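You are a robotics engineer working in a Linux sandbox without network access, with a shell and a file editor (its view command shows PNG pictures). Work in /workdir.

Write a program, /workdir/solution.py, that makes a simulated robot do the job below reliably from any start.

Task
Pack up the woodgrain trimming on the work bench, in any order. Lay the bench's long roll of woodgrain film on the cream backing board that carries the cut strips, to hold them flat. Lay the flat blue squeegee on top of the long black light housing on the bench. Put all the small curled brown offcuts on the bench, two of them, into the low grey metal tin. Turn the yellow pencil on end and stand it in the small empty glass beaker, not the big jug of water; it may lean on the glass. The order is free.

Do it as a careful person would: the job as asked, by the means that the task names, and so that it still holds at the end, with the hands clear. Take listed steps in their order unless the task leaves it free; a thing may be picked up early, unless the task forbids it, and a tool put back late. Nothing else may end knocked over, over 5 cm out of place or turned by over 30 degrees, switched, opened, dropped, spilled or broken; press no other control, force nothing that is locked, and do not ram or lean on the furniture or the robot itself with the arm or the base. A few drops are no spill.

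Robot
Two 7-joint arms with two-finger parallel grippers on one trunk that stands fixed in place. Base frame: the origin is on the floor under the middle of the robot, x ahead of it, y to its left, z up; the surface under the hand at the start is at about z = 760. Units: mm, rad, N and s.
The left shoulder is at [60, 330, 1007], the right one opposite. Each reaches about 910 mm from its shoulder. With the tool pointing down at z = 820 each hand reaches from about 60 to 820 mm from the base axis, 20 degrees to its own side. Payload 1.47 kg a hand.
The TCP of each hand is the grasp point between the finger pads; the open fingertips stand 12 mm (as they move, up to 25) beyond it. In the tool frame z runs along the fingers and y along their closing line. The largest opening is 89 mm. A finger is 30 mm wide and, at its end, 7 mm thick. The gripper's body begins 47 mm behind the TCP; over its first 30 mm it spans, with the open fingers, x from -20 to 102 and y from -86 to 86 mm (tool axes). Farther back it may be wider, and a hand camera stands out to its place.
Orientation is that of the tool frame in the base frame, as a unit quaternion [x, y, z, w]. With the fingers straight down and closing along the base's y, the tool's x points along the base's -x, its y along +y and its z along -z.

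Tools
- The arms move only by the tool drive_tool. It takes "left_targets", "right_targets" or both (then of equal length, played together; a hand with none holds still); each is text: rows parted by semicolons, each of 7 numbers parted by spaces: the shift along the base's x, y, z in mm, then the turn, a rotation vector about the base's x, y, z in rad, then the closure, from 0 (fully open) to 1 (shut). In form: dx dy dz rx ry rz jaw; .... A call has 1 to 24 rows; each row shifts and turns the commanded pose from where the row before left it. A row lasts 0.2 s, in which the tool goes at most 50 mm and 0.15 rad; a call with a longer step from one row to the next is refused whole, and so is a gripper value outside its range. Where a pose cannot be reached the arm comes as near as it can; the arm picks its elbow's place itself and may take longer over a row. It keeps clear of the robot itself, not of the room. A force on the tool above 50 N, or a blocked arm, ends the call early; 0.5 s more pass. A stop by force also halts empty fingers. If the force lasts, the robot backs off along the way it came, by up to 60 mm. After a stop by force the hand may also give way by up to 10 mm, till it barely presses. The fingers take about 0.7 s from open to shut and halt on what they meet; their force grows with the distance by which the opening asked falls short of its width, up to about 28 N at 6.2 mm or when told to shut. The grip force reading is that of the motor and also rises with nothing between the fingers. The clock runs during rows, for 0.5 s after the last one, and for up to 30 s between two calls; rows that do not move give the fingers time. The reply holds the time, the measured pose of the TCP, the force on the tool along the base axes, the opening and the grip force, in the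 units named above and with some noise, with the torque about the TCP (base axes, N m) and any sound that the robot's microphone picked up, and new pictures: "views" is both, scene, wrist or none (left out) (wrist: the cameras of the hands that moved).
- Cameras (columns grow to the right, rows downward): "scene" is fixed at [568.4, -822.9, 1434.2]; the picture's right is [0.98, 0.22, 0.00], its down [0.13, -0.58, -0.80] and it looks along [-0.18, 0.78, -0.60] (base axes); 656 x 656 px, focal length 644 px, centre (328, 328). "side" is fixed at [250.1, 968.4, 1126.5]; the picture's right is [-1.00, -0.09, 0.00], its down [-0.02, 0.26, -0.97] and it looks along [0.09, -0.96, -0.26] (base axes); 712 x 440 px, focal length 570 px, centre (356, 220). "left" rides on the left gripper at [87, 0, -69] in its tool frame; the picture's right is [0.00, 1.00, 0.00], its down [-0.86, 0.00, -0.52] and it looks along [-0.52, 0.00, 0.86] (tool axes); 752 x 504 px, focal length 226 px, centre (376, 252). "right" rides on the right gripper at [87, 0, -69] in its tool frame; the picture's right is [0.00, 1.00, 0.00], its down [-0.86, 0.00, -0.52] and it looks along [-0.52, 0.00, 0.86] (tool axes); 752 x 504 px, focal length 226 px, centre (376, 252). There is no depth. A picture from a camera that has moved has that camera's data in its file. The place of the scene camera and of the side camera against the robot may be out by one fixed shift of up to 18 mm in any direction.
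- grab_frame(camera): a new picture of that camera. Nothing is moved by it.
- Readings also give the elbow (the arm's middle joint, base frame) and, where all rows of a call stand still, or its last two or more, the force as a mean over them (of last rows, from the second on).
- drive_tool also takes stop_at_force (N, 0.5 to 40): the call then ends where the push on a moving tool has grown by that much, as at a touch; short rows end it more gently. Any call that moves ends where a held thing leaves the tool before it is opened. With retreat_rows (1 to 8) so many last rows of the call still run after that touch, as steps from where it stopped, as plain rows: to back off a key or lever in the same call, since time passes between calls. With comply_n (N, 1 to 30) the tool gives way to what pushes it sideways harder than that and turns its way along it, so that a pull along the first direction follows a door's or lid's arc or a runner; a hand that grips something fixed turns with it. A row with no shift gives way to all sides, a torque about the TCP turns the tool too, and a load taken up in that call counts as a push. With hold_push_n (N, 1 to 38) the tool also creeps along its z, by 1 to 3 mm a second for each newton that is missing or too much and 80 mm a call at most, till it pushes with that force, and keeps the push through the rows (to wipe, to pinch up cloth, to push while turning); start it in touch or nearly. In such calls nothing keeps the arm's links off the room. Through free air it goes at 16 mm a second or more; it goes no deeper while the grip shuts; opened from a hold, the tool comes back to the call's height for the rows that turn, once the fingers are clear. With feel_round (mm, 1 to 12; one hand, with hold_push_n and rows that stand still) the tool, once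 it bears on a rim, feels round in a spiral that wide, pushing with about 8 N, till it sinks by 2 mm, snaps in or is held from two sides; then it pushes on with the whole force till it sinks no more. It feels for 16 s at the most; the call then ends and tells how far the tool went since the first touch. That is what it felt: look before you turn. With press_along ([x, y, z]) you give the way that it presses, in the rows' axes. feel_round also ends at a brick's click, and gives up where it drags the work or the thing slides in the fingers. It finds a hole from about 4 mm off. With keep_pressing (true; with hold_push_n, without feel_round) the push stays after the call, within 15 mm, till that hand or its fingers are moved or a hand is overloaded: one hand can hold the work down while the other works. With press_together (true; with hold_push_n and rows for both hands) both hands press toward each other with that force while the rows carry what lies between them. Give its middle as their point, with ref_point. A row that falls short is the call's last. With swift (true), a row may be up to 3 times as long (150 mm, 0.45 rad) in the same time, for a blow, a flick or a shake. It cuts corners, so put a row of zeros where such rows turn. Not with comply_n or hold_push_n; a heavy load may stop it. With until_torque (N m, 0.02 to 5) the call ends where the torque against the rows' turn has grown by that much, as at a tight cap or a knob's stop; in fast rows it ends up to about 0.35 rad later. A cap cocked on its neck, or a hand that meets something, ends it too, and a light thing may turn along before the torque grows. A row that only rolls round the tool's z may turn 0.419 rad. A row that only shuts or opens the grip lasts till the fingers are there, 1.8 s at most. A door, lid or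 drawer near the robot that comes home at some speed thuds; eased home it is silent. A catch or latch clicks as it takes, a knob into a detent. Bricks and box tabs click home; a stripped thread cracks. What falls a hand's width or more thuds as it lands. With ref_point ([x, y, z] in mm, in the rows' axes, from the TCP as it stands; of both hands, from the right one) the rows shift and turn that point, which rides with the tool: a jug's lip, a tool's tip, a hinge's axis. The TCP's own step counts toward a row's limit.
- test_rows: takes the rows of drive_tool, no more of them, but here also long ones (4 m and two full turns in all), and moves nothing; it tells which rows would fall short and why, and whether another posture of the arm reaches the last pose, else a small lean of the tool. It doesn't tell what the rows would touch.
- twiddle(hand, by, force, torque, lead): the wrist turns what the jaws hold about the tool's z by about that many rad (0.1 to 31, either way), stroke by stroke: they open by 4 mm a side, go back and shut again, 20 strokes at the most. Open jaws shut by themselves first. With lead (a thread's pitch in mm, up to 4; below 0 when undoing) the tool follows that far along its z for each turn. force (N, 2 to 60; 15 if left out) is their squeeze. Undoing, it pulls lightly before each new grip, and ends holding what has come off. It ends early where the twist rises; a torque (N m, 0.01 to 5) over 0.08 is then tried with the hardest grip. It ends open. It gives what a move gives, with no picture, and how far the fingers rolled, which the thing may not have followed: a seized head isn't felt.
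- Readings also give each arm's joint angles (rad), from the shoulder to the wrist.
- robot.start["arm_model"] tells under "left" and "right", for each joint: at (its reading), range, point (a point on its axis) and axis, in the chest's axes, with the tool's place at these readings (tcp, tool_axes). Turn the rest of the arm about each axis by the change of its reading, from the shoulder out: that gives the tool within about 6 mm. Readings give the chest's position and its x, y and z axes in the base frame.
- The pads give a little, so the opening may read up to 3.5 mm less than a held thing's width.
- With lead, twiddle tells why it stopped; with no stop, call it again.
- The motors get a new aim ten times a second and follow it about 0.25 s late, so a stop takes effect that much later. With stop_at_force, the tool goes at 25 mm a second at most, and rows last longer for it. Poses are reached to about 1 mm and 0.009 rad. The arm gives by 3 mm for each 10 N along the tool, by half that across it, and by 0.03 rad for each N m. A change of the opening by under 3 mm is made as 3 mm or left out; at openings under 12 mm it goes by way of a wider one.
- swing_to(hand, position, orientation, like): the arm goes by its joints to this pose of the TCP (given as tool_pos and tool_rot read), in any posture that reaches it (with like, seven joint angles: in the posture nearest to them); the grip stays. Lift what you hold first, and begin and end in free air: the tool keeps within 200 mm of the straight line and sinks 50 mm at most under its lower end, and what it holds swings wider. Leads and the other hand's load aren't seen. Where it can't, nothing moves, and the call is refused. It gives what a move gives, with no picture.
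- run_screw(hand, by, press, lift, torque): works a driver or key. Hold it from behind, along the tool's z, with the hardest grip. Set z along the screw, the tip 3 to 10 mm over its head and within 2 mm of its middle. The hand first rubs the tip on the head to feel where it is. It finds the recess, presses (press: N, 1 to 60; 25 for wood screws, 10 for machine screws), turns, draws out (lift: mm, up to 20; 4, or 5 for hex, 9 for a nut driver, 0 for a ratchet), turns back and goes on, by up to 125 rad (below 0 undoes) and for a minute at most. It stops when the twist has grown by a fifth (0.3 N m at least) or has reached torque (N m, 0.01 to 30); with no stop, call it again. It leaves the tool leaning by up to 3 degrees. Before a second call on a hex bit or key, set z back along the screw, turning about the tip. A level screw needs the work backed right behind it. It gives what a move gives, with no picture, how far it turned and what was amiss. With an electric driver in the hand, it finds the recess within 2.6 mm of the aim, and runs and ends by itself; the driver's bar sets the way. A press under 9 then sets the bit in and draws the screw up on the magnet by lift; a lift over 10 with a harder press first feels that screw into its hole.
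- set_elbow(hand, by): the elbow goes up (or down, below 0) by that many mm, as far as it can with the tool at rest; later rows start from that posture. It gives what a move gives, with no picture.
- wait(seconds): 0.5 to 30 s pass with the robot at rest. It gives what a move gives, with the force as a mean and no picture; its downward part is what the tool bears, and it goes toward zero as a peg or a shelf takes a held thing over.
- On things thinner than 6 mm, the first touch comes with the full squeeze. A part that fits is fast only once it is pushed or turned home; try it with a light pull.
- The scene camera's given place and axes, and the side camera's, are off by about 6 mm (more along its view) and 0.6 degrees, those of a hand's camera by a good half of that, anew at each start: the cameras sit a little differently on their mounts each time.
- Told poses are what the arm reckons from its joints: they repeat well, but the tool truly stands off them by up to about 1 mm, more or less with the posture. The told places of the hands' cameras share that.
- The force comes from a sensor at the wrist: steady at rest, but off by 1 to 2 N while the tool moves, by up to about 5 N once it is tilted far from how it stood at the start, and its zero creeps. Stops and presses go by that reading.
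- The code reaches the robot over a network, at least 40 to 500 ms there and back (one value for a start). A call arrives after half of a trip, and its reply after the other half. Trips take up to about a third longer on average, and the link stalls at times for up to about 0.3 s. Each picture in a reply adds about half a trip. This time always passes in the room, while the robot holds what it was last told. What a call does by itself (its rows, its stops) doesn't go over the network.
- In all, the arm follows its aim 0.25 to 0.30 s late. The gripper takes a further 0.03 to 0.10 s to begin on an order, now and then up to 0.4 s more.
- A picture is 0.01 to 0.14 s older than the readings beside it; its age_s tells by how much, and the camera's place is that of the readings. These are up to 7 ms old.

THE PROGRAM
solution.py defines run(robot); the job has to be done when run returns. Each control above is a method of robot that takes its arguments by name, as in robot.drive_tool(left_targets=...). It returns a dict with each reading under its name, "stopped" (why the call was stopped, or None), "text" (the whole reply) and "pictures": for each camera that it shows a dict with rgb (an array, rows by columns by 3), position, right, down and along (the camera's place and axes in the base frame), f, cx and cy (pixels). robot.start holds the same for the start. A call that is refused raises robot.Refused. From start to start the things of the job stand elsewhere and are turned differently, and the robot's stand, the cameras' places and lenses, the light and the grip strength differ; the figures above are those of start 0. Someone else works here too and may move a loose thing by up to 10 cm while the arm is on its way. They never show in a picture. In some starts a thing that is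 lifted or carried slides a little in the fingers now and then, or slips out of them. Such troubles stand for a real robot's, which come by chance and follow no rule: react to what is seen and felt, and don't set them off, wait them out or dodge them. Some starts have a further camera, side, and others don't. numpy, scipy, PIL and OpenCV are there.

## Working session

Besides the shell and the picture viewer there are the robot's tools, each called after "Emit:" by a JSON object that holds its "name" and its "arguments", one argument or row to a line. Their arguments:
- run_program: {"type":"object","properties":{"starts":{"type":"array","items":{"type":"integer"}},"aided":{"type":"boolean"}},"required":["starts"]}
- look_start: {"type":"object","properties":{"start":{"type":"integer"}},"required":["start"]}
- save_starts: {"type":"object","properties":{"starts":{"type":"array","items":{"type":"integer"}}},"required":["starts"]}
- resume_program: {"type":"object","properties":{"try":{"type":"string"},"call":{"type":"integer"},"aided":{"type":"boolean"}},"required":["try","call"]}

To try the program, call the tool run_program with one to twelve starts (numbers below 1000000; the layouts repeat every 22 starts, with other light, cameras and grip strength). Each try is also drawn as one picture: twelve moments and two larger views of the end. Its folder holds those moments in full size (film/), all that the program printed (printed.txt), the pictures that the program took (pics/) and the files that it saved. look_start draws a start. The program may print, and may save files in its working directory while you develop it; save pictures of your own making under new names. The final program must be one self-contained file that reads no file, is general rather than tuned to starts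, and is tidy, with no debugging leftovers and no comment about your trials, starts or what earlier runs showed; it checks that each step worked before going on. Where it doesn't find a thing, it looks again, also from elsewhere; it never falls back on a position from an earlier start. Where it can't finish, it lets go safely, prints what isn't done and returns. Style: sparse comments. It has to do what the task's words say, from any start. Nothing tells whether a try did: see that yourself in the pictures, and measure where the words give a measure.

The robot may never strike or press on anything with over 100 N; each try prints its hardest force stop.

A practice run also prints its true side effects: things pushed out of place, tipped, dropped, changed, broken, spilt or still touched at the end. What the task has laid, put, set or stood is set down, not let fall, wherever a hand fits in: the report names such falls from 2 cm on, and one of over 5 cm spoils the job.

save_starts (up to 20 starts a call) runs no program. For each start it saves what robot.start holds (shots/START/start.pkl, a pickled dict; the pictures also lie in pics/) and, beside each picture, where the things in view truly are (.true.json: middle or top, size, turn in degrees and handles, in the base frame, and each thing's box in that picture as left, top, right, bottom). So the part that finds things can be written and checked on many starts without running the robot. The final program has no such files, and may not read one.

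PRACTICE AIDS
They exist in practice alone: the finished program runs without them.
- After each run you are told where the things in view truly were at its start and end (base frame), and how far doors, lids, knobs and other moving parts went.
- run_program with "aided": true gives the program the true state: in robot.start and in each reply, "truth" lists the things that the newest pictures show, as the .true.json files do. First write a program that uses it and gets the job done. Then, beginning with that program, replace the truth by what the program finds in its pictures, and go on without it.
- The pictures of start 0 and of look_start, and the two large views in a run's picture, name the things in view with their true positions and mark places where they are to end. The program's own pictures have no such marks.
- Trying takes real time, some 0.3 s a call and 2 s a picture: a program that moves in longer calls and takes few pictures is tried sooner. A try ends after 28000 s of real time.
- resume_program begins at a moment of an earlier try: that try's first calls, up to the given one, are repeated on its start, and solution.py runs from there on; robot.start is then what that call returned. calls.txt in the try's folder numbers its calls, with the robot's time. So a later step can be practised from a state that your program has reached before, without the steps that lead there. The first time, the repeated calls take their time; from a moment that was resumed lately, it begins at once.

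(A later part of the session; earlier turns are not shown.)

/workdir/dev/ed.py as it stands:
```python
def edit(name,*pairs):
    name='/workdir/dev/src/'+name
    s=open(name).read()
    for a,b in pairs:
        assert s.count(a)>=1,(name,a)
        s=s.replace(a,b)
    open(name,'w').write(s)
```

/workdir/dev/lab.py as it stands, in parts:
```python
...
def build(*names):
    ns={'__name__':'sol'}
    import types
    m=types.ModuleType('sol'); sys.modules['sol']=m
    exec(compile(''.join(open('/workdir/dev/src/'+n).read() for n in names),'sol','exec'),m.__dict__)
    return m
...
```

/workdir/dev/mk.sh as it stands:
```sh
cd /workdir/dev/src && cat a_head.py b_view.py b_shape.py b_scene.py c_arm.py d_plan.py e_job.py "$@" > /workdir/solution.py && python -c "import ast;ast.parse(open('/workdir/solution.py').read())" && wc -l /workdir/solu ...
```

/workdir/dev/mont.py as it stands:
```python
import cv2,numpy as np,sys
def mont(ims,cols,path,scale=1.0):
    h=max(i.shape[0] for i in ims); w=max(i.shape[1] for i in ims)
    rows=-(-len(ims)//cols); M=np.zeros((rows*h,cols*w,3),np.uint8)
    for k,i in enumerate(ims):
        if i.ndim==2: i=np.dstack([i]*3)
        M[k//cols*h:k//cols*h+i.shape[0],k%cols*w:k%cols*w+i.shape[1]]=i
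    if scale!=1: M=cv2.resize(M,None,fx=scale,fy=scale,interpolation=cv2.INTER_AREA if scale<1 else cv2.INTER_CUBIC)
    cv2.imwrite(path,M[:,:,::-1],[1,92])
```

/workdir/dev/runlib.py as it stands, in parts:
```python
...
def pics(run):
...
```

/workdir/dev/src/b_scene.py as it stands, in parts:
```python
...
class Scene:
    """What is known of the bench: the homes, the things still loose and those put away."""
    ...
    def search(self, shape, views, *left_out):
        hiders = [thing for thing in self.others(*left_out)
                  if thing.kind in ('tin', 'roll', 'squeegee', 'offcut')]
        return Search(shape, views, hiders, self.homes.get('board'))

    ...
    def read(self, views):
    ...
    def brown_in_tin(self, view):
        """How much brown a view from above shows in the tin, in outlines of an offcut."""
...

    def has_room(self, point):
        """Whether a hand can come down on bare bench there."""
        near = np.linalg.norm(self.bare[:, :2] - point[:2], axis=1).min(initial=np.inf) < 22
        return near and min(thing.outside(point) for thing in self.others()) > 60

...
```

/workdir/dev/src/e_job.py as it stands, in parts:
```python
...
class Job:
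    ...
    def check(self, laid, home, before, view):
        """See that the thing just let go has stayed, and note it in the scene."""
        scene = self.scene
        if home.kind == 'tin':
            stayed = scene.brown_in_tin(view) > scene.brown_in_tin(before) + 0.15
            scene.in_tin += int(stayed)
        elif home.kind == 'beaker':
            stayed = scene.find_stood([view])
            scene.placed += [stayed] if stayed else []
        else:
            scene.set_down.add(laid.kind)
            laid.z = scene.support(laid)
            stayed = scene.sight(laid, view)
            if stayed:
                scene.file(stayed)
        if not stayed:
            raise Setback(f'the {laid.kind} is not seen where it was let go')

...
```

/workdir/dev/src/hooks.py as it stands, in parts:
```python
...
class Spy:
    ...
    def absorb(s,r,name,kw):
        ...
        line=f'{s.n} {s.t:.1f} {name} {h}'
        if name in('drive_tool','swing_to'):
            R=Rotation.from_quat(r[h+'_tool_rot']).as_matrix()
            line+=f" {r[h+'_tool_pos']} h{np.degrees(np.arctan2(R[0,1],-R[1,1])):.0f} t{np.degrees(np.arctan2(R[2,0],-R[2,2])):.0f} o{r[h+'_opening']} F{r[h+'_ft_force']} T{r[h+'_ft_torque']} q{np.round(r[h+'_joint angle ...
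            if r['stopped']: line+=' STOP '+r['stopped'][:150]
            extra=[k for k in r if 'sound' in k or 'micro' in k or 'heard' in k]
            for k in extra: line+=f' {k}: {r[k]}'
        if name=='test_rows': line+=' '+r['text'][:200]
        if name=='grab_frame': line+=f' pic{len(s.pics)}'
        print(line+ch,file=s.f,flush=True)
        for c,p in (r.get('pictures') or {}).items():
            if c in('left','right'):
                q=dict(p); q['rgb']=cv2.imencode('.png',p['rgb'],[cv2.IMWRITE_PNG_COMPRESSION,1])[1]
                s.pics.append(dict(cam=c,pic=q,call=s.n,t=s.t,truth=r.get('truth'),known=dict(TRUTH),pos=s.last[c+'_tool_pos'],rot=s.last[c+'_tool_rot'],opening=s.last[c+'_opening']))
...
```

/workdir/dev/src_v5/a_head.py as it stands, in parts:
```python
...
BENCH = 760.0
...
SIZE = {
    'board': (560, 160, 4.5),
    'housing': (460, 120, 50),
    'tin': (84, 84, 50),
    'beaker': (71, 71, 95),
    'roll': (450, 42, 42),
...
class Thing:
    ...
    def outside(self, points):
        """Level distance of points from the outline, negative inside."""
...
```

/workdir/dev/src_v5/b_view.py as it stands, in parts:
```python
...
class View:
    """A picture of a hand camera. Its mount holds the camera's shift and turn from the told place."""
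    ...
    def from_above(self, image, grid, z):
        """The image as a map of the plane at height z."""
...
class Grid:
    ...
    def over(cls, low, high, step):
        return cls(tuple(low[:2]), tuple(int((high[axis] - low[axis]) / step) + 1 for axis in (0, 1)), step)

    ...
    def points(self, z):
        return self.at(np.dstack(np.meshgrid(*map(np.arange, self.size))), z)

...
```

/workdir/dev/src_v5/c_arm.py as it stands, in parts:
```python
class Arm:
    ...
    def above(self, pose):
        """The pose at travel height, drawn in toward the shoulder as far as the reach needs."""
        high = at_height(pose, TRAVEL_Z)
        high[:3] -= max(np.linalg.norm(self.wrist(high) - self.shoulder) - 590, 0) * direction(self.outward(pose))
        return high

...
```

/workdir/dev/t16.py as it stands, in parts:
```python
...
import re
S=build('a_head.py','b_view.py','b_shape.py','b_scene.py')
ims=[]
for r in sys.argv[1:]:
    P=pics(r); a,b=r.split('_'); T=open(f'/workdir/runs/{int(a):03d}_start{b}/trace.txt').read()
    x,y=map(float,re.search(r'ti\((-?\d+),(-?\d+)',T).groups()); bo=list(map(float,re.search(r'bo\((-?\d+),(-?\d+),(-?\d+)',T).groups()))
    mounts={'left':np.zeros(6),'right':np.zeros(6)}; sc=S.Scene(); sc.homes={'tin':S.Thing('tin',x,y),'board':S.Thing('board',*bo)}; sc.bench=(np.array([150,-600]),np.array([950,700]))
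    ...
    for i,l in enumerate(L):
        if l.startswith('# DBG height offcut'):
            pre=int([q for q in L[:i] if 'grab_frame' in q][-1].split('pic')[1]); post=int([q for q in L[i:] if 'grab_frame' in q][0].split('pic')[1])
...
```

Emit:
{"name": "run_program", "arguments": {
  "starts": [1111,1112,1113,1114,1115,1116,1117,1118,1119,1120,1121]
}}

```text
start 1111: the program ran to its end; ended at 264 s after 174 calls; force stops 0; side effects: none; picture: runs/022_start1111/film.png
truly, at the start (base frame, mm): roll of teak film middle [414.0, 120.0, 794.0], turned -90.0 degrees; waxed backing board middle [550.0, 70.0, 762.0], turned -90.0 degrees; felt-edged squeegee middle [277.0, 528.0, 768.0], turned -92.0 degrees; bare light housing middle [724.0, 70.0, 785.0], turned -90.0 degrees; curled offcut middle [261.0, 206.0, 768.0], turned 84.0 degrees; scrap tin middle [433.0, -294.0, 785.0], turned -98.0 degrees; curled offcut middle [267.0, 113.0, 768.0], turned 60.0 degrees; pencil middle [335.0, -2.0, 764.0], turned -69.0 degrees; lab beaker middle [246.0, -208.0, 807.0], turned -91.0 degrees; short woodgrain strip middle [518.0, -67.0, 764.0], turned -90.0 degrees; narrow woodgrain strip middle [487.0, 70.0, 764.0], turned -90.0 degrees; long woodgrain strip middle [552.0, 70.0, 764.0], turned -90.0 degrees; wide woodgrain strip middle [598.0, 70.0, 764.0], turned -90.0 degrees; short woodgrain strip middle [518.0, 207.0, 764.0], turned -90.0 degrees
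truly, at the end (base frame, mm): roll of teak film middle [549.0, 64.0, 800.0], turned -90.0 degrees; waxed backing board middle [550.0, 70.0, 762.0], turned -90.0 degrees; felt-edged squeegee middle [724.0, 109.0, 817.0], turned -90.0 degrees; bare light housing middle [724.0, 70.0, 785.0], turned -90.0 degrees; curled offcut middle [434.0, -292.0, 772.0], turned 95.0 degrees; scrap tin middle [433.0, -294.0, 785.0], turned -98.0 degrees; curled offcut middle [420.0, -314.0, 772.0], turned -117.0 degrees; pencil middle [238.0, -226.0, 838.0], turned -120.0 degrees; lab beaker middle [246.0, -208.0, 807.0], turned -91.0 degrees; short woodgrain strip middle [518.0, 207.0, 764.0], turned -90.0 degrees; yellow duster middle [575.0, 476.0, 761.0], its own corners [[469.0, 576.0, 761.0], [471.0, 382.0, 762.0], [668.0, 383.0, 764.0], [667.0, 577.0, 762.0]], 100% lying open; measuring jug middle [550.0, -525.0, 832.0], turned -90.0 degrees; kitchen scale tare button middle [504.0, -825.0, 779.0], slid to -0.0 (shut 0.0, open 2.0); narrow woodgrain strip middle [487.0, 70.0, 764.0], turned -90.0 degrees; kitchen scale middle [590.0, -770.0, 769.0], turned -90.0 degrees
truly, parts that move: glass cleaner trigger turns from 0 (shut) to 20 (open) degrees: -0 at the start, -0 to -0 on the way, -0 at the end; kitchen scale tare button slides from 0 (shut) to 2 (open) mm: -0 at the start, -0 to -0 on the way, -0 at the end
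Trying again: the offcut has been moved.
Done: the roll, the squeegee, both offcuts and the pencil are put away.

start 1112: the program ran to its end; ended at 339 s after 180 calls; force stops 0; side effects: none; picture: runs/022_start1112/film.png
truly, at the start (base frame, mm): roll of teak film middle [409.0, 233.0, 794.0], turned 94.0 degrees; waxed backing board middle [550.0, 70.0, 762.0], turned -90.0 degrees; felt-edged squeegee middle [293.0, 402.0, 768.0], turned -171.0 degrees; bare light housing middle [790.0, 57.0, 785.0], turned -102.0 degrees; curled offcut middle [244.0, 315.0, 768.0], turned 50.0 degrees; scrap tin middle [238.0, -107.0, 785.0], turned -14.0 degrees; curled offcut middle [335.0, -40.0, 768.0], turned 167.0 degrees; pencil middle [316.0, 115.0, 764.0], turned -80.0 degrees; lab beaker middle [274.0, -214.0, 807.0], turned -90.0 degrees; short woodgrain strip middle [518.0, -67.0, 764.0], turned -90.0 degrees; narrow woodgrain strip middle [487.0, 70.0, 764.0], turned -90.0 degrees; long woodgrain strip middle [552.0, 70.0, 764.0], turned -90.0 degrees; short woodgrain strip middle [518.0, 207.0, 764.0], turned -90.0 degrees; yellow duster middle [575.0, 476.0, 761.0], its own corners [[469.0, 576.0, 761.0], [471.0, 382.0, 762.0], [668.0, 383.0, 764.0], [667.0, 577.0, 762.0]], 100% lying open; wide woodgrain strip middle [598.0, 70.0, 764.0], turned -90.0 degrees; glass cleaner trigger middle [821.0, 560.0, 985.0], turned to -0.0 degrees (shut 0.0, open 20.0)
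truly, at the end (base frame, mm): roll of teak film middle [551.0, 72.0, 800.0], turned 90.0 degrees; waxed backing board middle [550.0, 70.0, 762.0], turned -90.0 degrees; felt-edged squeegee middle [799.0, 95.0, 817.0], turned -12.0 degrees; bare light housing middle [790.0, 57.0, 785.0], turned -102.0 degrees; curled offcut middle [239.0, -107.0, 772.0], turned 81.0 degrees; scrap tin middle [238.0, -107.0, 785.0], turned -14.0 degrees; curled offcut middle [240.0, -91.0, 781.0], turned 173.0 degrees; pencil middle [265.0, -231.0, 838.0], turned -122.0 degrees; lab beaker middle [274.0, -214.0, 807.0], turned -90.0 degrees; short woodgrain strip middle [518.0, 207.0, 764.0], turned -90.0 degrees; yellow duster middle [575.0, 476.0, 761.0], its own corners [[469.0, 576.0, 761.0], [471.0, 382.0, 762.0], [668.0, 383.0, 764.0], [667.0, 577.0, 762.0]], 100% lying open; measuring jug middle [550.0, -525.0, 832.0], turned -90.0 degrees; kitchen scale tare button middle [504.0, -825.0, 779.0], slid to -0.0 (shut 0.0, open 2.0); narrow woodgrain strip middle [487.0, 70.0, 764.0], turned -90.0 degrees; kitchen scale middle [590.0, -770.0, 769.0], turned -90.0 degrees
truly, parts that move: glass cleaner trigger turns from 0 (shut) to 20 (open) degrees: -0 at the start, -0 to -0 on the way, -0 at the end; kitchen scale tare button slides from 0 (shut) to 2 (open) mm: -0 at the start, -0 to -0 on the way, -0 at the end
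Done: the roll, the squeegee, both offcuts and the pencil are put away.

start 1113: the program ran to its end; ended at 438 s after 278 calls; force stops 0; side effects: none; picture: runs/022_start1113/film.png
truly, at the start (base frame, mm): roll of teak film middle [414.0, 170.0, 794.0], turned -90.0 degrees; waxed backing board middle [550.0, 120.0, 762.0], turned -90.0 degrees; felt-edged squeegee middle [372.0, 572.0, 768.0], turned 115.0 degrees; bare light housing middle [724.0, 120.0, 785.0], turned -90.0 degrees; curled offcut middle [314.0, 99.0, 768.0], turned 26.0 degrees; scrap tin middle [400.0, -140.0, 785.0], turned -90.0 degrees; curled offcut middle [372.0, 417.0, 768.0], turned 86.0 degrees; pencil middle [251.0, 115.0, 764.0], turned 70.0 degrees; lab beaker middle [279.0, -224.0, 807.0], turned -136.0 degrees; short woodgrain strip middle [518.0, 257.0, 764.0], turned -90.0 degrees; yellow duster middle [575.0, 526.0, 761.0], its own corners [[469.0, 626.0, 761.0], [471.0, 432.0, 762.0], [668.0, 433.0, 764.0], [667.0, 627.0, 762.0]], 100% lying open; narrow woodgrain strip middle [487.0, 120.0, 764.0], turned -90.0 degrees; long woodgrain strip middle [552.0, 120.0, 764.0], turned -90.0 degrees; short woodgrain strip middle [518.0, -17.0, 764.0], turned -90.0 degrees
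truly, at the end (base frame, mm): roll of teak film middle [552.0, 119.0, 800.0], turned -91.0 degrees; waxed backing board middle [553.0, 121.0, 762.0], turned -91.0 degrees; felt-edged squeegee middle [724.0, 120.0, 817.0], turned 91.0 degrees; bare light housing middle [724.0, 120.0, 785.0], turned -90.0 degrees; curled offcut middle [416.0, -122.0, 772.0], turned -128.0 degrees; scrap tin middle [400.0, -140.0, 785.0], turned -90.0 degrees; curled offcut middle [407.0, -144.0, 772.0], turned 65.0 degrees; pencil middle [270.0, -240.0, 838.0], turned 62.0 degrees; lab beaker middle [279.0, -224.0, 807.0], turned -136.0 degrees; short woodgrain strip middle [523.0, 258.0, 764.0], turned -91.0 degrees; kitchen scale tare button middle [504.0, -775.0, 779.0], slid to -0.0 (shut 0.0, open 2.0); yellow duster middle [575.0, 526.0, 761.0], its own corners [[469.0, 626.0, 761.0], [471.0, 432.0, 762.0], [668.0, 433.0, 764.0], [667.0, 626.0, 762.0]], 100% lying open; narrow woodgrain strip middle [490.0, 121.0, 764.0], turned -91.0 degrees; measuring jug middle [550.0, -475.0, 832.0], turned -90.0 degrees; long woodgrain strip middle [555.0, 121.0, 764.0], turned -91.0 degrees; kitchen scale middle [590.0, -720.0, 769.0], turned -90.0 degrees
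truly, parts that move: glass cleaner trigger turns from 0 (shut) to 20 (open) degrees: -0 at the start, -0 to -0 on the way, -0 at the end; kitchen scale tare button slides from 0 (shut) to 2 (open) mm: -0 at the start, -0 to -0 on the way, -0 at the end
Trying again: the squeegee slipped out of the fingers.
Trying again: the squeegee slipped out of the fingers.
Trying again: the offcut slipped out of the fingers.
Trying again: the offcut has been moved.
Trying again: the offcut has been moved.
Done: the roll, the squeegee, both offcuts and the pencil are put away.

start 1114: the program ran to its end; ended at 273 s after 165 calls; force stops 0; side effects: none; picture: runs/022_start1114/film.png
truly, at the start (base frame, mm): roll of teak film middle [414.0, 120.0, 794.0], turned -90.0 degrees; waxed backing board middle [550.0, 70.0, 762.0], turned -90.0 degrees; felt-edged squeegee middle [349.0, 507.0, 768.0], turned 20.0 degrees; bare light housing middle [766.0, 49.0, 785.0], turned 109.0 degrees; curled offcut middle [341.0, 300.0, 768.0], turned 34.0 degrees; scrap tin middle [419.0, -216.0, 785.0], turned 176.0 degrees; curled offcut middle [254.0, 186.0, 768.0], turned -9.0 degrees; pencil middle [319.0, 99.0, 764.0], turned -111.0 degrees; lab beaker middle [278.0, -294.0, 807.0], turned -131.0 degrees; short woodgrain strip middle [518.0, 207.0, 764.0], turned -90.0 degrees; narrow woodgrain strip middle [487.0, 70.0, 764.0], turned -90.0 degrees; long woodgrain strip middle [552.0, 70.0, 764.0], turned -90.0 degrees; short woodgrain strip middle [518.0, -67.0, 764.0], turned -90.0 degrees; wide woodgrain strip middle [598.0, 70.0, 764.0], turned -90.0 degrees; yellow duster middle [575.0, 476.0, 761.0], its own corners [[469.0, 576.0, 761.0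], [471.0, 382.0, 762.0], [668.0, 383.0, 764.0], [667.0, 577.0, 762.0]], 100% lying open; left bench drawer middle [387.0, 297.0, 628.0], slid to 0.0 (shut 0.0, open 320.0)
truly, at the end (base frame, mm): roll of teak film middle [548.0, 69.0, 800.0], turned -90.0 degrees; waxed backing board middle [550.0, 70.0, 762.0], turned -90.0 degrees; felt-edged squeegee middle [740.0, 118.0, 817.0], turned 19.0 degrees; bare light housing middle [766.0, 49.0, 785.0], turned 109.0 degrees; curled offcut middle [415.0, -216.0, 772.0], turned 37.0 degrees; scrap tin middle [419.0, -216.0, 785.0], turned 176.0 degrees; curled offcut middle [441.0, -216.0, 772.0], turned 17.0 degrees; pencil middle [273.0, -312.0, 838.0], turned -103.0 degrees; lab beaker middle [278.0, -294.0, 807.0], turned -131.0 degrees; short woodgrain strip middle [518.0, 207.0, 764.0], turned -90.0 degrees; yellow duster middle [575.0, 476.0, 761.0], its own corners [[469.0, 576.0, 761.0], [471.0, 382.0, 762.0], [668.0, 383.0, 764.0], [667.0, 577.0, 762.0]], 100% lying open; measuring jug middle [550.0, -525.0, 832.0], turned -90.0 degrees; kitchen scale tare button middle [504.0, -825.0, 779.0], slid to -0.0 (shut 0.0, open 2.0); left bench drawer middle [387.0, 297.0, 628.0], slid to 0.0 (shut 0.0, open 320.0); narrow woodgrain strip middle [487.0, 70.0, 764.0], turned -90.0 degrees; kitchen scale middle [590.0, -770.0, 769.0], turned -90.0 degrees
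truly, parts that move: left bench drawer slides from 0 (shut) to 320 (open) mm: 0 at the start, 0 to 0 on the way, 0 at the end; kitchen scale tare button slides from 0 (shut) to 2 (open) mm: -0 at the start, -0 to -0 on the way, -0 at the end
Done: the roll, the squeegee, both offcuts and the pencil are put away.

start 1115: the program ran to its end; ended at 587 s after 314 calls; force stops 0; side effects: none; picture: runs/022_start1115/film.png
truly, at the start (base frame, mm): roll of teak film middle [464.0, 120.0, 794.0], turned -90.0 degrees; waxed backing board middle [600.0, 70.0, 762.0], turned -90.0 degrees; felt-edged squeegee middle [440.0, 444.0, 768.0], turned 119.0 degrees; bare light housing middle [854.0, 57.0, 785.0], turned -71.0 degrees; curled offcut middle [323.0, 476.0, 768.0], turned -95.0 degrees; scrap tin middle [369.0, -321.0, 785.0], turned -154.0 degrees; curled offcut middle [407.0, -12.0, 768.0], turned 167.0 degrees; pencil middle [334.0, 92.0, 764.0], turned -21.0 degrees; lab beaker middle [334.0, -19.0, 807.0], turned 158.0 degrees; short woodgrain strip middle [568.0, -67.0, 764.0], turned -90.0 degrees; narrow woodgrain strip middle [537.0, 70.0, 764.0], turned -90.0 degrees; long woodgrain strip middle [602.0, 70.0, 764.0], turned -90.0 degrees; short woodgrain strip middle [568.0, 207.0, 764.0], turned -90.0 degrees; wide woodgrain strip middle [648.0, 70.0, 764.0], turned -90.0 degrees
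truly, at the end (base frame, mm): roll of teak film middle [611.0, 109.0, 784.0], turned -90.0 degrees; waxed backing board middle [600.0, 70.0, 762.0], turned -90.0 degrees; felt-edged squeegee middle [815.0, 171.0, 817.0], turned 161.0 degrees; bare light housing middle [854.0, 57.0, 785.0], turned -71.0 degrees; curled offcut middle [369.0, -330.0, 772.0], turned -155.0 degrees; scrap tin middle [369.0, -321.0, 785.0], turned -154.0 degrees; curled offcut middle [390.0, -318.0, 772.0], turned -161.0 degrees; pencil middle [318.0, -27.0, 837.0], turned 37.0 degrees; lab beaker middle [334.0, -19.0, 807.0], turned 158.0 degrees; short woodgrain strip middle [568.0, 207.0, 764.0], turned -90.0 degrees; yellow duster middle [625.0, 476.0, 761.0], its own corners [[519.0, 576.0, 761.0], [521.0, 382.0, 762.0], [718.0, 383.0, 764.0], [717.0, 577.0, 762.0]], 100% lying open; measuring jug middle [600.0, -525.0, 832.0], turned -90.0 degrees; left bench drawer middle [437.0, 297.0, 628.0], slid to 0.0 (shut 0.0, open 320.0); narrow woodgrain strip middle [537.0, 70.0, 764.0], turned -90.0 degrees
truly, parts that move: middle bench drawer slides from 0 (shut) to 320 (open) mm: 0 at the start, 0 to 0 on the way, 0 at the end; left bench drawer slides from 0 (shut) to 320 (open) mm: 0 at the start, 0 to 0 on the way, 0 at the end; glass cleaner trigger turns from 0 (shut) to 20 (open) degrees: -0 at the start, -0 to -0 on the way, -0 at the end; right bench drawer slides from 0 (shut) to 320 (open) mm: 0 at the start, 0 to 0 on the way, 0 at the end
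Trying again: the squeegee slipped out of the fingers.
Trying again: the squeegee slipped out of the fingers.
Trying again: the roll slipped out of the fingers.
Trying again: the fingers met something above the roll.
Trying again: the fingers met something above the roll.
Done: the roll, the squeegee, both offcuts and the pencil are put away.

start 1116: the program ran to its end; ended at 422 s after 210 calls; force stops 0; side effects: none; picture: runs/022_start1116/film.png
truly, at the start (base frame, mm): roll of teak film middle [399.0, 227.0, 794.0], turned 90.0 degrees; waxed backing board middle [550.0, 70.0, 762.0], turned -90.0 degrees; felt-edged squeegee middle [297.0, 359.0, 768.0], turned -159.0 degrees; bare light housing middle [724.0, 70.0, 785.0], turned -90.0 degrees; curled offcut middle [261.0, 453.0, 768.0], turned 19.0 degrees; scrap tin middle [397.0, -84.0, 785.0], turned 71.0 degrees; curled offcut middle [279.0, 270.0, 768.0], turned -49.0 degrees; pencil middle [347.0, 163.0, 764.0], turned -87.0 degrees; lab beaker middle [278.0, -382.0, 807.0], turned -29.0 degrees; short woodgrain strip middle [518.0, -67.0, 764.0], turned -90.0 degrees; narrow woodgrain strip middle [487.0, 70.0, 764.0], turned -90.0 degrees; long woodgrain strip middle [552.0, 70.0, 764.0], turned -90.0 degrees; wide woodgrain strip middle [598.0, 70.0, 764.0], turned -90.0 degrees; short woodgrain strip middle [518.0, 207.0, 764.0], turned -90.0 degrees
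truly, at the end (base frame, mm): roll of teak film middle [553.0, 76.0, 800.0], turned 90.0 degrees; waxed backing board middle [550.0, 70.0, 762.0], turned -90.0 degrees; felt-edged squeegee middle [725.0, 68.0, 817.0], turned -149.0 degrees; bare light housing middle [724.0, 70.0, 785.0], turned -90.0 degrees; curled offcut middle [416.0, -102.0, 780.0], turned 6.0 degrees; scrap tin middle [397.0, -84.0, 785.0], turned 71.0 degrees; curled offcut middle [399.0, -83.0, 772.0], turned -53.0 degrees; pencil middle [275.0, -399.0, 839.0], turned -103.0 degrees; lab beaker middle [278.0, -382.0, 807.0], turned -29.0 degrees; short woodgrain strip middle [518.0, -67.0, 764.0], turned -90.0 degrees; narrow woodgrain strip middle [487.0, 70.0, 764.0], turned -90.0 degrees; long woodgrain strip middle [552.0, 70.0, 764.0], turned -90.0 degrees; middle bench drawer middle [387.0, -150.0, 628.0], slid to 0.0 (shut 0.0, open 320.0); wide woodgrain strip middle [598.0, 70.0, 764.0], turned -90.0 degrees; teaspoon middle [550.0, -390.0, 767.0], turned -12.0 degrees
truly, parts that move: middle bench drawer slides from 0 (shut) to 320 (open) mm: 0 at the start, 0 to 0 on the way, 0 at the end; left bench drawer slides from 0 (shut) to 320 (open) mm: 0 at the start, 0 to 0 on the way, 0 at the end; conditioner pump slides from 0 (shut) to 13 (open) mm: -0 at the start, -0 to -0 on the way, -0 at the end; kitchen scale tare button slides from 0 (shut) to 2 (open) mm: -0 at the start, -0 to -0 on the way, -0 at the end; glass cleaner trigger turns from 0 (shut) to 20 (open) degrees: -0 at the start, -0 to -0 on the way, -0 at the end
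Trying again: the offcut is not seen where it was let go.
Not done: the offcut is not seen set down at the tin.

start 1117: the program ran to its end; ended at 324 s after 198 calls; force stops 0; side effects: none; picture: runs/022_start1117/film.png
truly, at the start (base frame, mm): roll of teak film middle [459.0, 79.0, 794.0], turned -85.0 degrees; waxed backing board middle [600.0, 70.0, 762.0], turned -90.0 degrees; felt-edged squeegee middle [338.0, 518.0, 768.0], turned -84.0 degrees; bare light housing middle [856.0, 32.0, 785.0], turned 96.0 degrees; curled offcut middle [286.0, 349.0, 768.0], turned 6.0 degrees; scrap tin middle [442.0, -219.0, 785.0], turned 18.0 degrees; curled offcut middle [373.0, 123.0, 768.0], turned -45.0 degrees; pencil middle [298.0, -43.0, 764.0], turned -51.0 degrees; lab beaker middle [311.0, -217.0, 807.0], turned -16.0 degrees; short woodgrain strip middle [568.0, -67.0, 764.0], turned -90.0 degrees; narrow woodgrain strip middle [537.0, 70.0, 764.0], turned -90.0 degrees; short woodgrain strip middle [568.0, 207.0, 764.0], turned -90.0 degrees; long woodgrain strip middle [602.0, 70.0, 764.0], turned -90.0 degrees; wide woodgrain strip middle [648.0, 70.0, 764.0], turned -90.0 degrees; middle bench drawer middle [437.0, -150.0, 628.0], slid to 0.0 (shut 0.0, open 320.0)
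truly, at the end (base frame, mm): roll of teak film middle [599.0, 66.0, 800.0], turned -90.0 degrees; waxed backing board middle [600.0, 70.0, 762.0], turned -90.0 degrees; felt-edged squeegee middle [857.0, 73.0, 817.0], turned 160.0 degrees; bare light housing middle [856.0, 32.0, 785.0], turned 96.0 degrees; curled offcut middle [461.0, -227.0, 772.0], turned -32.0 degrees; scrap tin middle [442.0, -219.0, 785.0], turned 18.0 degrees; curled offcut middle [444.0, -216.0, 772.0], turned -47.0 degrees; pencil middle [309.0, -234.0, 838.0], turned -105.0 degrees; lab beaker middle [311.0, -217.0, 807.0], turned -16.0 degrees; short woodgrain strip middle [568.0, 207.0, 764.0], turned -90.0 degrees; yellow duster middle [625.0, 476.0, 761.0], its own corners [[519.0, 576.0, 761.0], [521.0, 382.0, 762.0], [718.0, 383.0, 764.0], [717.0, 577.0, 762.0]], 100% lying open; measuring jug middle [600.0, -525.0, 832.0], turned -90.0 degrees; left bench drawer middle [437.0, 297.0, 628.0], slid to 0.0 (shut 0.0, open 320.0); narrow woodgrain strip middle [537.0, 70.0, 764.0], turned -90.0 degrees
truly, parts that move: middle bench drawer slides from 0 (shut) to 320 (open) mm: 0 at the start, 0 to 0 on the way, 0 at the end; left bench drawer slides from 0 (shut) to 320 (open) mm: 0 at the start, 0 to 0 on the way, 0 at the end; right bench drawer slides from 0 (shut) to 320 (open) mm: 0 at the start, 0 to 0 on the way, 0 at the end; kitchen scale tare button slides from 0 (shut) to 2 (open) mm: -0 at the start, -0 to -0 on the way, -0 at the end
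Trying again: the offcut is not where it was.
Done: the roll, the squeegee, both offcuts and the pencil are put away.

start 1118: the program ran to its end; ended at 321 s after 165 calls; force stops 0; side effects: none; picture: runs/022_start1118/film.png
truly, at the start (base frame, mm): roll of teak film middle [414.0, 120.0, 794.0], turned -90.0 degrees; waxed backing board middle [550.0, 70.0, 762.0], turned -90.0 degrees; felt-edged squeegee middle [268.0, 334.0, 768.0], turned -127.0 degrees; bare light housing middle [835.0, 60.0, 785.0], turned 77.0 degrees; curled offcut middle [356.0, 256.0, 768.0], turned -112.0 degrees; scrap tin middle [274.0, -167.0, 785.0], turned 160.0 degrees; curled offcut middle [345.0, 150.0, 768.0], turned 44.0 degrees; pencil middle [268.0, 55.0, 764.0], turned -106.0 degrees; lab beaker middle [417.0, -322.0, 807.0], turned -107.0 degrees; short woodgrain strip middle [518.0, -67.0, 764.0], turned -90.0 degrees; narrow woodgrain strip middle [487.0, 70.0, 764.0], turned -90.0 degrees; short woodgrain strip middle [518.0, 207.0, 764.0], turned -90.0 degrees; long woodgrain strip middle [552.0, 70.0, 764.0], turned -90.0 degrees
truly, at the end (base frame, mm): roll of teak film middle [558.0, 66.0, 799.0], turned -90.0 degrees; waxed backing board middle [550.0, 70.0, 762.0], turned -90.0 degrees; felt-edged squeegee middle [835.0, 58.0, 817.0], turned -13.0 degrees; bare light housing middle [835.0, 60.0, 785.0], turned 77.0 degrees; curled offcut middle [289.0, -155.0, 772.0], turned -155.0 degrees; scrap tin middle [274.0, -167.0, 785.0], turned 160.0 degrees; curled offcut middle [273.0, -169.0, 772.0], turned 23.0 degrees; pencil middle [420.0, -341.0, 839.0], turned -85.0 degrees; lab beaker middle [417.0, -322.0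, 807.0], turned -107.0 degrees; short woodgrain strip middle [518.0, 207.0, 764.0], turned -90.0 degrees; yellow duster middle [575.0, 476.0, 761.0], its own corners [[469.0, 576.0, 761.0], [471.0, 382.0, 762.0], [668.0, 383.0, 764.0], [667.0, 577.0, 762.0]], 100% lying open; measuring jug middle [550.0, -525.0, 832.0], turned -90.0 degrees; kitchen scale tare button middle [504.0, -825.0, 779.0], slid to -0.0 (shut 0.0, open 2.0); narrow woodgrain strip middle [487.0, 70.0, 764.0], turned -90.0 degrees; kitchen scale middle [590.0, -770.0, 769.0], turned -90.0 degrees
truly, parts that move: kitchen scale tare button slides from 0 (shut) to 2 (open) mm: -0 at the start, -0 to -0 on the way, -0 at the end
Done: the roll, the squeegee, both offcuts and the pencil are put away.

start 1119: the program ran to its end; ended at 368 s after 202 calls; force stops 0; side effects: none; picture: runs/022_start1119/film.png
truly, at the start (base frame, mm): roll of teak film middle [414.0, 70.0, 794.0], turned -90.0 degrees; waxed backing board middle [550.0, 20.0, 762.0], turned -90.0 degrees; felt-edged squeegee middle [298.0, 364.0, 768.0], turned 97.0 degrees; bare light housing middle [724.0, 20.0, 785.0], turned -90.0 degrees; curled offcut middle [331.0, -49.0, 768.0], turned -135.0 degrees; scrap tin middle [417.0, -365.0, 785.0], turned -84.0 degrees; curled offcut middle [273.0, 78.0, 768.0], turned -58.0 degrees; pencil middle [263.0, -99.0, 764.0], turned 178.0 degrees; lab beaker middle [299.0, -344.0, 807.0], turned 138.0 degrees; narrow woodgrain strip middle [487.0, 20.0, 764.0], turned -90.0 degrees; short woodgrain strip middle [518.0, -117.0, 764.0], turned -90.0 degrees; short woodgrain strip middle [518.0, 157.0, 764.0], turned -90.0 degrees; long woodgrain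 strip middle [552.0, 20.0, 764.0], turned -90.0 degrees; wide woodgrain strip middle [598.0, 20.0, 764.0], turned -90.0 degrees; teaspoon middle [550.0, -440.0, 767.0], turned -12.0 degrees
truly, at the end (base frame, mm): roll of teak film middle [559.0, 17.0, 799.0], turned -90.0 degrees; waxed backing board middle [550.0, 20.0, 762.0], turned -90.0 degrees; felt-edged squeegee middle [725.0, 19.0, 817.0], turned 0.0 degrees; bare light housing middle [724.0, 20.0, 785.0], turned -90.0 degrees; curled offcut middle [417.0, -366.0, 772.0], turned -126.0 degrees; scrap tin middle [417.0, -365.0, 785.0], turned -84.0 degrees; curled offcut middle [429.0, -357.0, 782.0], turned -40.0 degrees; pencil middle [279.0, -424.0, 838.0], turned 74.0 degrees; lab beaker middle [282.0, -408.0, 807.0], turned 138.0 degrees; yellow duster middle [575.0, 426.0, 761.0], its own corners [[469.0, 526.0, 761.0], [471.0, 332.0, 762.0], [668.0, 333.0, 764.0], [667.0, 527.0, 762.0]], 100% lying open; measuring jug middle [550.0, -575.0, 832.0], turned -90.0 degrees; short woodgrain strip middle [518.0, 157.0, 764.0], turned -90.0 degrees; kitchen scale tare button middle [504.0, -875.0, 779.0], slid to -0.0 (shut 0.0, open 2.0)
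truly, parts that move: kitchen scale tare button slides from 0 (shut) to 2 (open) mm: -0 at the start, -0 to -0 on the way, -0 at the end
Trying again: the beaker is not where it was.
Done: the roll, the squeegee, both offcuts and the pencil are put away.

start 1120: the program ran to its end; ended at 254 s after 166 calls; force stops 0; side effects: none; picture: runs/022_start1120/film.png
truly, at the start (base frame, mm): roll of teak film middle [414.0, 120.0, 794.0], turned -90.0 degrees; waxed backing board middle [550.0, 70.0, 762.0], turned -90.0 degrees; felt-edged squeegee middle [286.0, 429.0, 768.0], turned 64.0 degrees; bare light housing middle [724.0, 70.0, 785.0], turned -90.0 degrees; curled offcut middle [402.0, 445.0, 768.0], turned 114.0 degrees; scrap tin middle [513.0, -283.0, 785.0], turned -7.0 degrees; curled offcut middle [222.0, 67.0, 768.0], turned -133.0 degrees; pencil middle [264.0, 23.0, 764.0], turned -88.0 degrees; lab beaker middle [363.0, -381.0, 807.0], turned -2.0 degrees; short woodgrain strip middle [518.0, -67.0, 764.0], turned -90.0 degrees; narrow woodgrain strip middle [487.0, 70.0, 764.0], turned -90.0 degrees; long woodgrain strip middle [552.0, 70.0, 764.0], turned -90.0 degrees; short woodgrain strip middle [518.0, 207.0, 764.0], turned -90.0 degrees; wide woodgrain strip middle [598.0, 70.0, 764.0], turned -90.0 degrees
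truly, at the end (base frame, mm): roll of teak film middle [558.0, 64.0, 799.0], turned -90.0 degrees; waxed backing board middle [550.0, 70.0, 762.0], turned -90.0 degrees; felt-edged squeegee middle [725.0, 67.0, 817.0], turned 90.0 degrees; bare light housing middle [724.0, 70.0, 785.0], turned -90.0 degrees; curled offcut middle [511.0, -297.0, 781.0], turned -38.0 degrees; scrap tin middle [513.0, -283.0, 785.0], turned -7.0 degrees; curled offcut middle [517.0, -283.0, 772.0], turned -114.0 degrees; pencil middle [367.0, -398.0, 838.0], turned -89.0 degrees; lab beaker middle [363.0, -381.0, 807.0], turned -2.0 degrees; short woodgrain strip middle [518.0, 207.0, 764.0], turned -90.0 degrees; yellow duster middle [575.0, 476.0, 761.0], its own corners [[469.0, 576.0, 761.0], [471.0, 382.0, 762.0], [668.0, 383.0, 764.0], [667.0, 577.0, 762.0]], 100% lying open; measuring jug middle [550.0, -525.0, 832.0], turned -90.0 degrees; kitchen scale tare button middle [504.0, -825.0, 779.0], slid to -0.0 (shut 0.0, open 2.0); narrow woodgrain strip middle [487.0, 70.0, 764.0], turned -90.0 degrees; kitchen scale middle [590.0, -770.0, 769.0], turned -90.0 degrees
truly, parts that move: glass cleaner trigger turns from 0 (shut) to 20 (open) degrees: -0 at the start, -0 to -0 on the way, -0 at the end; kitchen scale tare button slides from 0 (shut) to 2 (open) mm: -0 at the start, -0 to -0 on the way, -0 at the end
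Done: the roll, the squeegee, both offcuts and the pencil are put away.

start 1121: the program ran to its end; ended at 337 s after 205 calls; force stops 0; side effects: none; picture: runs/022_start1121/film.png
truly, at the start (base frame, mm): roll of teak film middle [464.0, 120.0, 794.0], turned -90.0 degrees; waxed backing board middle [600.0, 70.0, 762.0], turned -90.0 degrees; felt-edged squeegee middle [375.0, 525.0, 768.0], turned -157.0 degrees; bare light housing middle [774.0, 89.0, 785.0], turned 93.0 degrees; curled offcut middle [394.0, 256.0, 768.0], turned -100.0 degrees; scrap tin middle [459.0, -288.0, 785.0], turned 167.0 degrees; curled offcut middle [366.0, 120.0, 768.0], turned -54.0 degrees; pencil middle [287.0, 3.0, 764.0], turned -99.0 degrees; lab beaker middle [334.0, -337.0, 807.0], turned 10.0 degrees; short woodgrain strip middle [568.0, -67.0, 764.0], turned -90.0 degrees; narrow woodgrain strip middle [537.0, 70.0, 764.0], turned -90.0 degrees; short woodgrain strip middle [568.0, 207.0, 764.0], turned -90.0 degrees
truly, at the end (base frame, mm): roll of teak film middle [599.0, 63.0, 800.0], turned -90.0 degrees; waxed backing board middle [600.0, 70.0, 762.0], turned -90.0 degrees; felt-edged squeegee middle [775.0, 88.0, 817.0], turned -176.0 degrees; bare light housing middle [774.0, 89.0, 785.0], turned 93.0 degrees; curled offcut middle [460.0, -291.0, 772.0], turned -83.0 degrees; scrap tin middle [459.0, -288.0, 785.0], turned 167.0 degrees; curled offcut middle [453.0, -267.0, 772.0], turned 127.0 degrees; pencil middle [302.0, -425.0, 839.0], turned -104.0 degrees; lab beaker middle [306.0, -408.0, 807.0], turned 12.0 degrees; short woodgrain strip middle [568.0, 207.0, 764.0], turned -90.0 degrees; yellow duster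 middle [625.0, 476.0, 761.0], its own corners [[519.0, 576.0, 761.0], [521.0, 382.0, 762.0], [718.0, 383.0, 764.0], [717.0, 577.0, 762.0]], 100% lying open; measuring jug middle [600.0, -525.0, 832.0], turned -90.0 degrees; left bench drawer middle [437.0, 297.0, 628.0], slid to 0.0 (shut 0.0, open 320.0); narrow woodgrain strip middle [537.0, 70.0, 764.0], turned -90.0 degrees
truly, parts that move: middle bench drawer slides from 0 (shut) to 320 (open) mm: 0 at the start, 0 to 0 on the way, 0 at the end; left bench drawer slides from 0 (shut) to 320 (open) mm: 0 at the start, 0 to 0 on the way, 0 at the end
Trying again: the beaker is not where it was.
Done: the roll, the squeegee, both offcuts and the pencil are put away.
```

```bash
cd /workdir; cmp solution.py dev/final_v1.py && echo same; for s in 1115 1116 1119 1121; do echo "$s: $(ls runs/022_start$s/pics/*.png | xargs -n1 basename | sed 's/.png//;s/_left/L/;s/_right/R/' | tr '\n' ' ')"; done; cat runs/022_start1116/pics/001_left.json | tr -d ' \n' | cut -c1-400
```

```text
same
1115: 000L 000R 000_scene 000_side 001L 002R 006R 009R 011R 015L 018L 020L 024L 027L 030L 042L 045L 047L 051R 054R 056R 061L 065L 067L 079L 082L 084L 088R 090R 093R 098L 101L 103L 114L 120L 125L 128L 131L 145L 148L 150L 153R 156R 158R 163L 166L 168L 177L 180L 182L 185R 187R 190R 193R 197R 199R 208R 210R 212R 215L 218L 220L 225R 228R 230R 240R 249R 256L 259L 261L 271L 279L 287R 290R 292R 302R 310R 316R 320R 322R 332R 335R 341R 344R 346R 348R 351L 353L 355L 
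1116: 000L 000R 000_scene 000_side 001L 002R 006R 009R 011R 015L 018L 020L 026R 029R 032R 044R 051R 056R 060R 063R 074R 085R 091R 094R 096R 107R 116R 125L 128L 130L 140L 150L 155L 157L 160L 163R 166R 168R 171R 173R 175R 178L 181L 183L 187R 190R 193R 195R 206R 210R 215R 218R 220R 223R 226L 228L 230L 233L 235L 237L 240R 242R 245R 247R 
1119: 000L 000R 000_scene 000_side 001L 002R 006L 009L 011L 015R 018R 020R 024R 027R 030R 042R 049R 054R 058R 060R 072R 083R 089R 092R 094R 104R 113R 119R 122R 125R 135R 144R 151L 154L 156L 168L 181L 183L 185L 188R 191R 193R 197R 200R 202R 213R 216R 221R 225R 227R 229R 233L 235L 237L 
1121: 000L 000R 000_scene 000_side 001L 002R 006R 009R 011R 015L 018L 020L 024L 027L 029L 042L 049L 054L 058L 060L 072L 083L 090R 094R 096R 107R 116R 122R 125R 127R 138R 147R 152R 156R 158R 169R 181R 184R 186R 189L 192L 194L 199R 202R 204R 215R 218R 224R 227R 229R 231R 235L 237L 239L 
{"position":[229.8,230.9,1242.4],"right":[0.0012,1.0,0.0009],"down":[0.8555,-0.0015,0.5179],"along":[0.5179,0.0002,-0.8555],"f":225.9,"cx":376.0,"cy":252.0,"age_s":0.039}
```

```bash
cd /workdir/dev; python - <<'EOF'
import cv2,numpy as np,glob
from mont import *
def im(s,n):
    f=glob.glob(f'/workdir/runs/022_start{s}/pics/{n:03d}_*.png')[0]
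    a=cv2.imread(f)[...,::-1].copy(); cv2.putText(a,f'{s}:{n}',(5,30),0,1.1,(0,255,0),2); return a
mont([im(1116,140),im(1116,150),im(1116,187),im(1115,131),im(1115,168),im(1115,199),im(1115,230),im(1115,249),im(1119,156),im(1119,168),im(1121,158),im(1121,169)],4,'m0.jpg',0.55)
EOF
```

```text
(no output)
```

View /workdir/dev/m0.jpg

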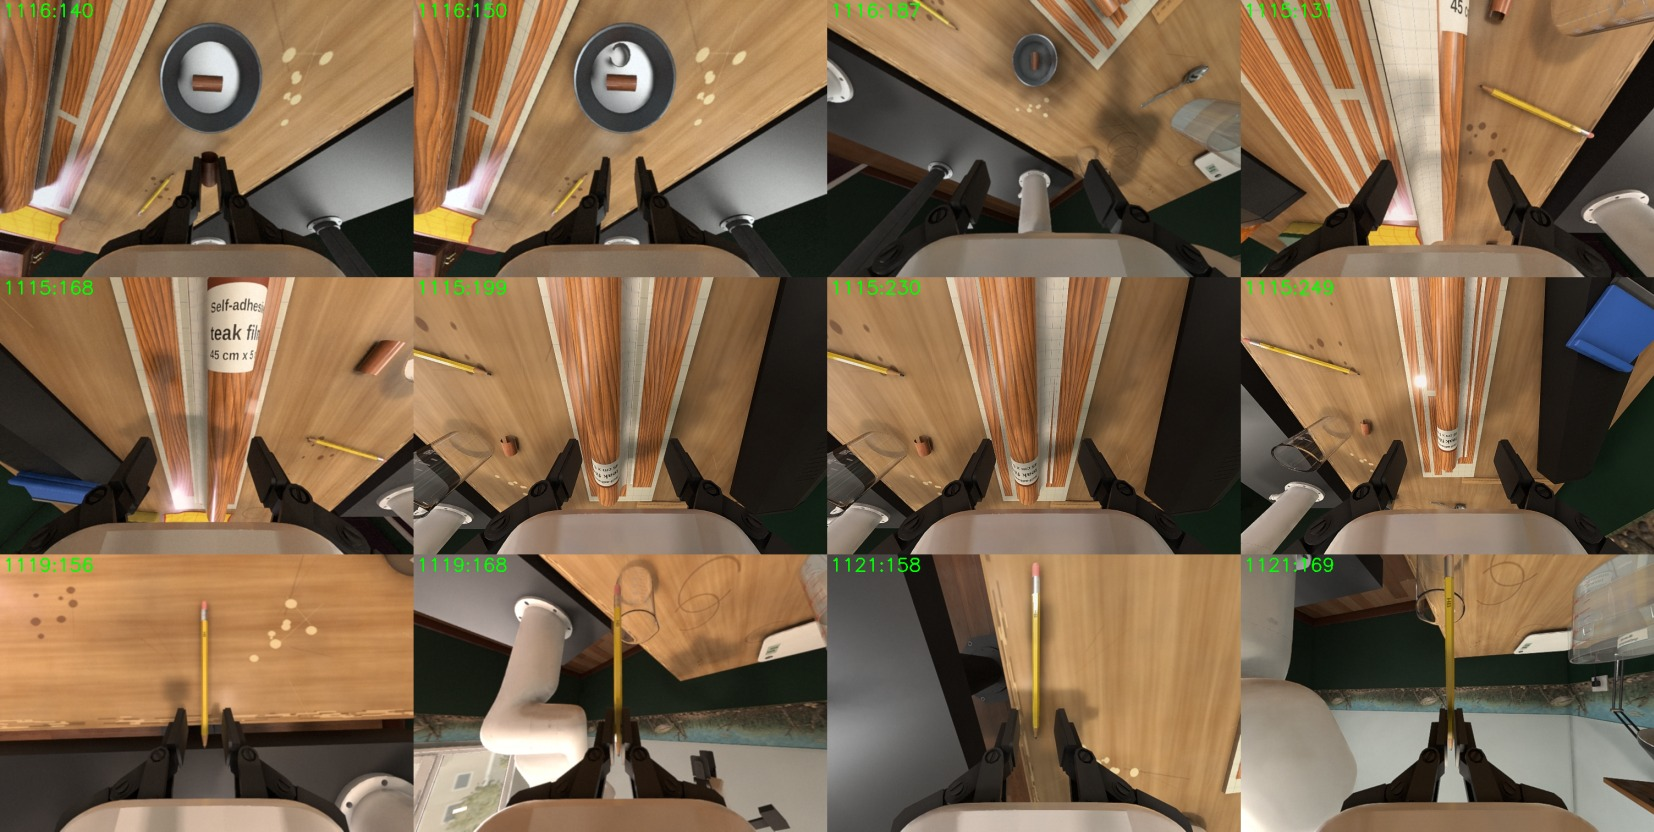

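```bash
cd /workdir/dev; cat > e1.py <<'EOF'
from ed import edit
edit('b_scene.py',
("""    def has_room(self, point):
""",
"""    def change_in_tin(self, before, after):
        \"\"\"How much of the tin's floor differs between two views from one place, in outlines of an offcut.\"\"\"
        tin, near = self.homes['tin'], np.ones((5, 5))
        floor = Grid.over(tin.foot - 40, tin.foot + 40, 1.0)
        old, new = (view.from_above(view.log, floor, BENCH + 14) for view in (before, after))
        new -= np.median(new - old, axis=(0, 1))
        change = np.maximum(new - cv2.dilate(old, near), cv2.erode(old, near) - new).max(axis=2)
        return np.sum((change > 0.2) & (tin.outside(floor.points(BENCH)) < -4)) / np.prod(SIZE['offcut'][:2])

    def has_room(self, point):
"""))
EOF
python e1.py; cat > t18.py <<'EOF'
from lab import *
import re,json
S=build('a_head.py','b_view.py','b_shape.py','b_scene.py')
def V(p): return S.View(p,np.zeros(6),[])
def load(s,n):
    f=glob.glob(f'/workdir/runs/022_start{s}/pics/{n:03d}_*.png')[0]; p=json.load(open(f[:-4]+'.json'))
    p={k:np.array(v) if isinstance(v,list) else v for k,v in p.items()}; p['rgb']=cv2.imread(f)[...,::-1].copy(); return V(p)
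sc=S.Scene(); sc.homes={'tin':S.Thing('tin',397,-84)}
print('1116 first',round(sc.change_in_tin(load(1116,107),load(1116,116)),2),'second',round(sc.change_in_tin(load(1116,140),load(1116,150)),2))
A=[];B=[];C=[]
for r in sys.argv[1:]:
    P=pics(r); a,b=r.split('_'); T=open(f'/workdir/runs/{int(a):03d}_start{b}/trace.txt').read()
    x,y=map(float,re.search(r'ti\((-?\d+),(-?\d+)',T).groups()); sc.homes={'tin':S.Thing('tin',x,y)}
    L=T.split('\n'); pr=[]
    for i,l in enumerate(L):
        if l.startswith('# DBG height offcut'):
            pr.append((int([q for q in L[:i] if 'grab_frame' in q][-1].split('pic')[1]),int([q for q in L[i:] if 'grab_frame' in q][0].split('pic')[1])))
    ch=lambda i,j:round(float(sc.change_in_tin(V(P[i]['pic']),V(P[j]['pic']))),2)
    A.append(ch(*pr[0])); B.append(ch(*pr[1]))
    i,j=pr[0][1],pr[1][0]
    if P[i]['cam']==P[j]['cam'] and np.linalg.norm(np.subtract(P[i]['pic']['position'],P[j]['pic']['position']))<6 and np.linalg.norm(np.subtract(P[i]['pos'],P[j]['pos']))<8: C.append(ch(i,j))
print('first',sorted(A)[:8]); print('second',sorted(B)[:12]); print('nothing added',sorted(C))
EOF
R=$(ls -d ../runs/01[459]_start* | sed 's/.*runs\/0\(..\)_start/\1_/' | grep -v "15_4[056]" | tr '\n' ' '); python t18.py $R
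```

```text
Traceback (most recent call last):
  File "/workdir/dev/t18.py", line 9, in <module>
    print('1116 first',round(sc.change_in_tin(load(1116,107),load(1116,116)),2),'second',round(sc.change_in_tin(load(1116,140),load(1116,150)),2))
                             ~~~~~~~~~~~~~~~~^^^^^^^^^^^^^^^^^^^^^^^^^^^^^^^
  File "sol", line 615, in change_in_tin
  File "sol", line 615, in <genexpr>
  File "sol", line 222, in from_above
ValueError: operands could not be broadcast together with shapes (81,81,3) (81,81) 
```

```bash
cd /workdir/dev; cat > e1.py <<'EOF'
from ed import edit
edit('b_scene.py',
("view.from_above(view.log, floor, BENCH + 14) for view in (before, after))","view.from_above(view.log[..., 2], floor, BENCH + 14) for view in (before, after))"),
("new -= np.median(new - old, axis=(0, 1))","new -= np.median(new - old)"),
("cv2.erode(old, near) - new).max(axis=2)","cv2.erode(old, near) - new)"))
EOF
python e1.py; R=$(ls -d ../runs/01[459]_start* | sed 's/.*runs\/0\(..\)_start/\1_/' | grep -v "15_4[056]" | tr '\n' ' '); python t18.py $R
```

```text
1116 first 1.31 second 0.59
first [0.99, 1.0, 1.01, 1.04, 1.04, 1.04, 1.05, 1.05]
second [0.18, 0.25, 0.45, 0.56, 0.84, 0.89, 0.9, 0.93, 0.95, 1.0, 1.02, 1.03]
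nothing added [0.0, 0.03]
```

```bash
cd /workdir/dev; cat > e1.py <<'EOF'
from ed import edit
edit('e_job.py',
("""            stayed = scene.brown_in_tin(view) > scene.brown_in_tin(before) + 0.15
""",
"""            more = scene.brown_in_tin(view) - scene.brown_in_tin(before)
            # An offcut on its end shows hardly any brown from above.
            stayed = more > 0.15 or (more > -0.2 and scene.change_in_tin(before, view) > 0.12)
"""))
EOF
python e1.py; sh mk.sh hooks.py; awk '$4=="grab_frame"{n++; if(n>=29&&n<=40) printf "%s(%s) ", $1, n}' ../runs/022_start1115/calls.txt; echo; sed -n 108,124p ../runs/022_start1115/calls.txt | tr '\n' ';'
```

```text
1338 /workdir/solution.py
84(29) 93(30) 99(31) 103(32) 106(33) 108(34) 121(35) 123(36) 125(37) 128(38) 130(39) 132(40) 
108 206.2 s grab_frame;109 209.1 s drive_tool;110 210.4 s wait;111 214.4 s drive_tool;112 215.3 s drive_tool;113 217.3 s drive_tool;114 218.5 s wait;115 218.7 s test_rows;116 220.7 s drive_tool;117 222.0 s drive_tool;118 223.6 s drive_tool;119 225.0 s drive_tool;120 228.1 s swing_to;121 228.3 s grab_frame;122 231.2 s swing_to;123 231.4 s grab_frame;124 234.8 s swing_to;
```

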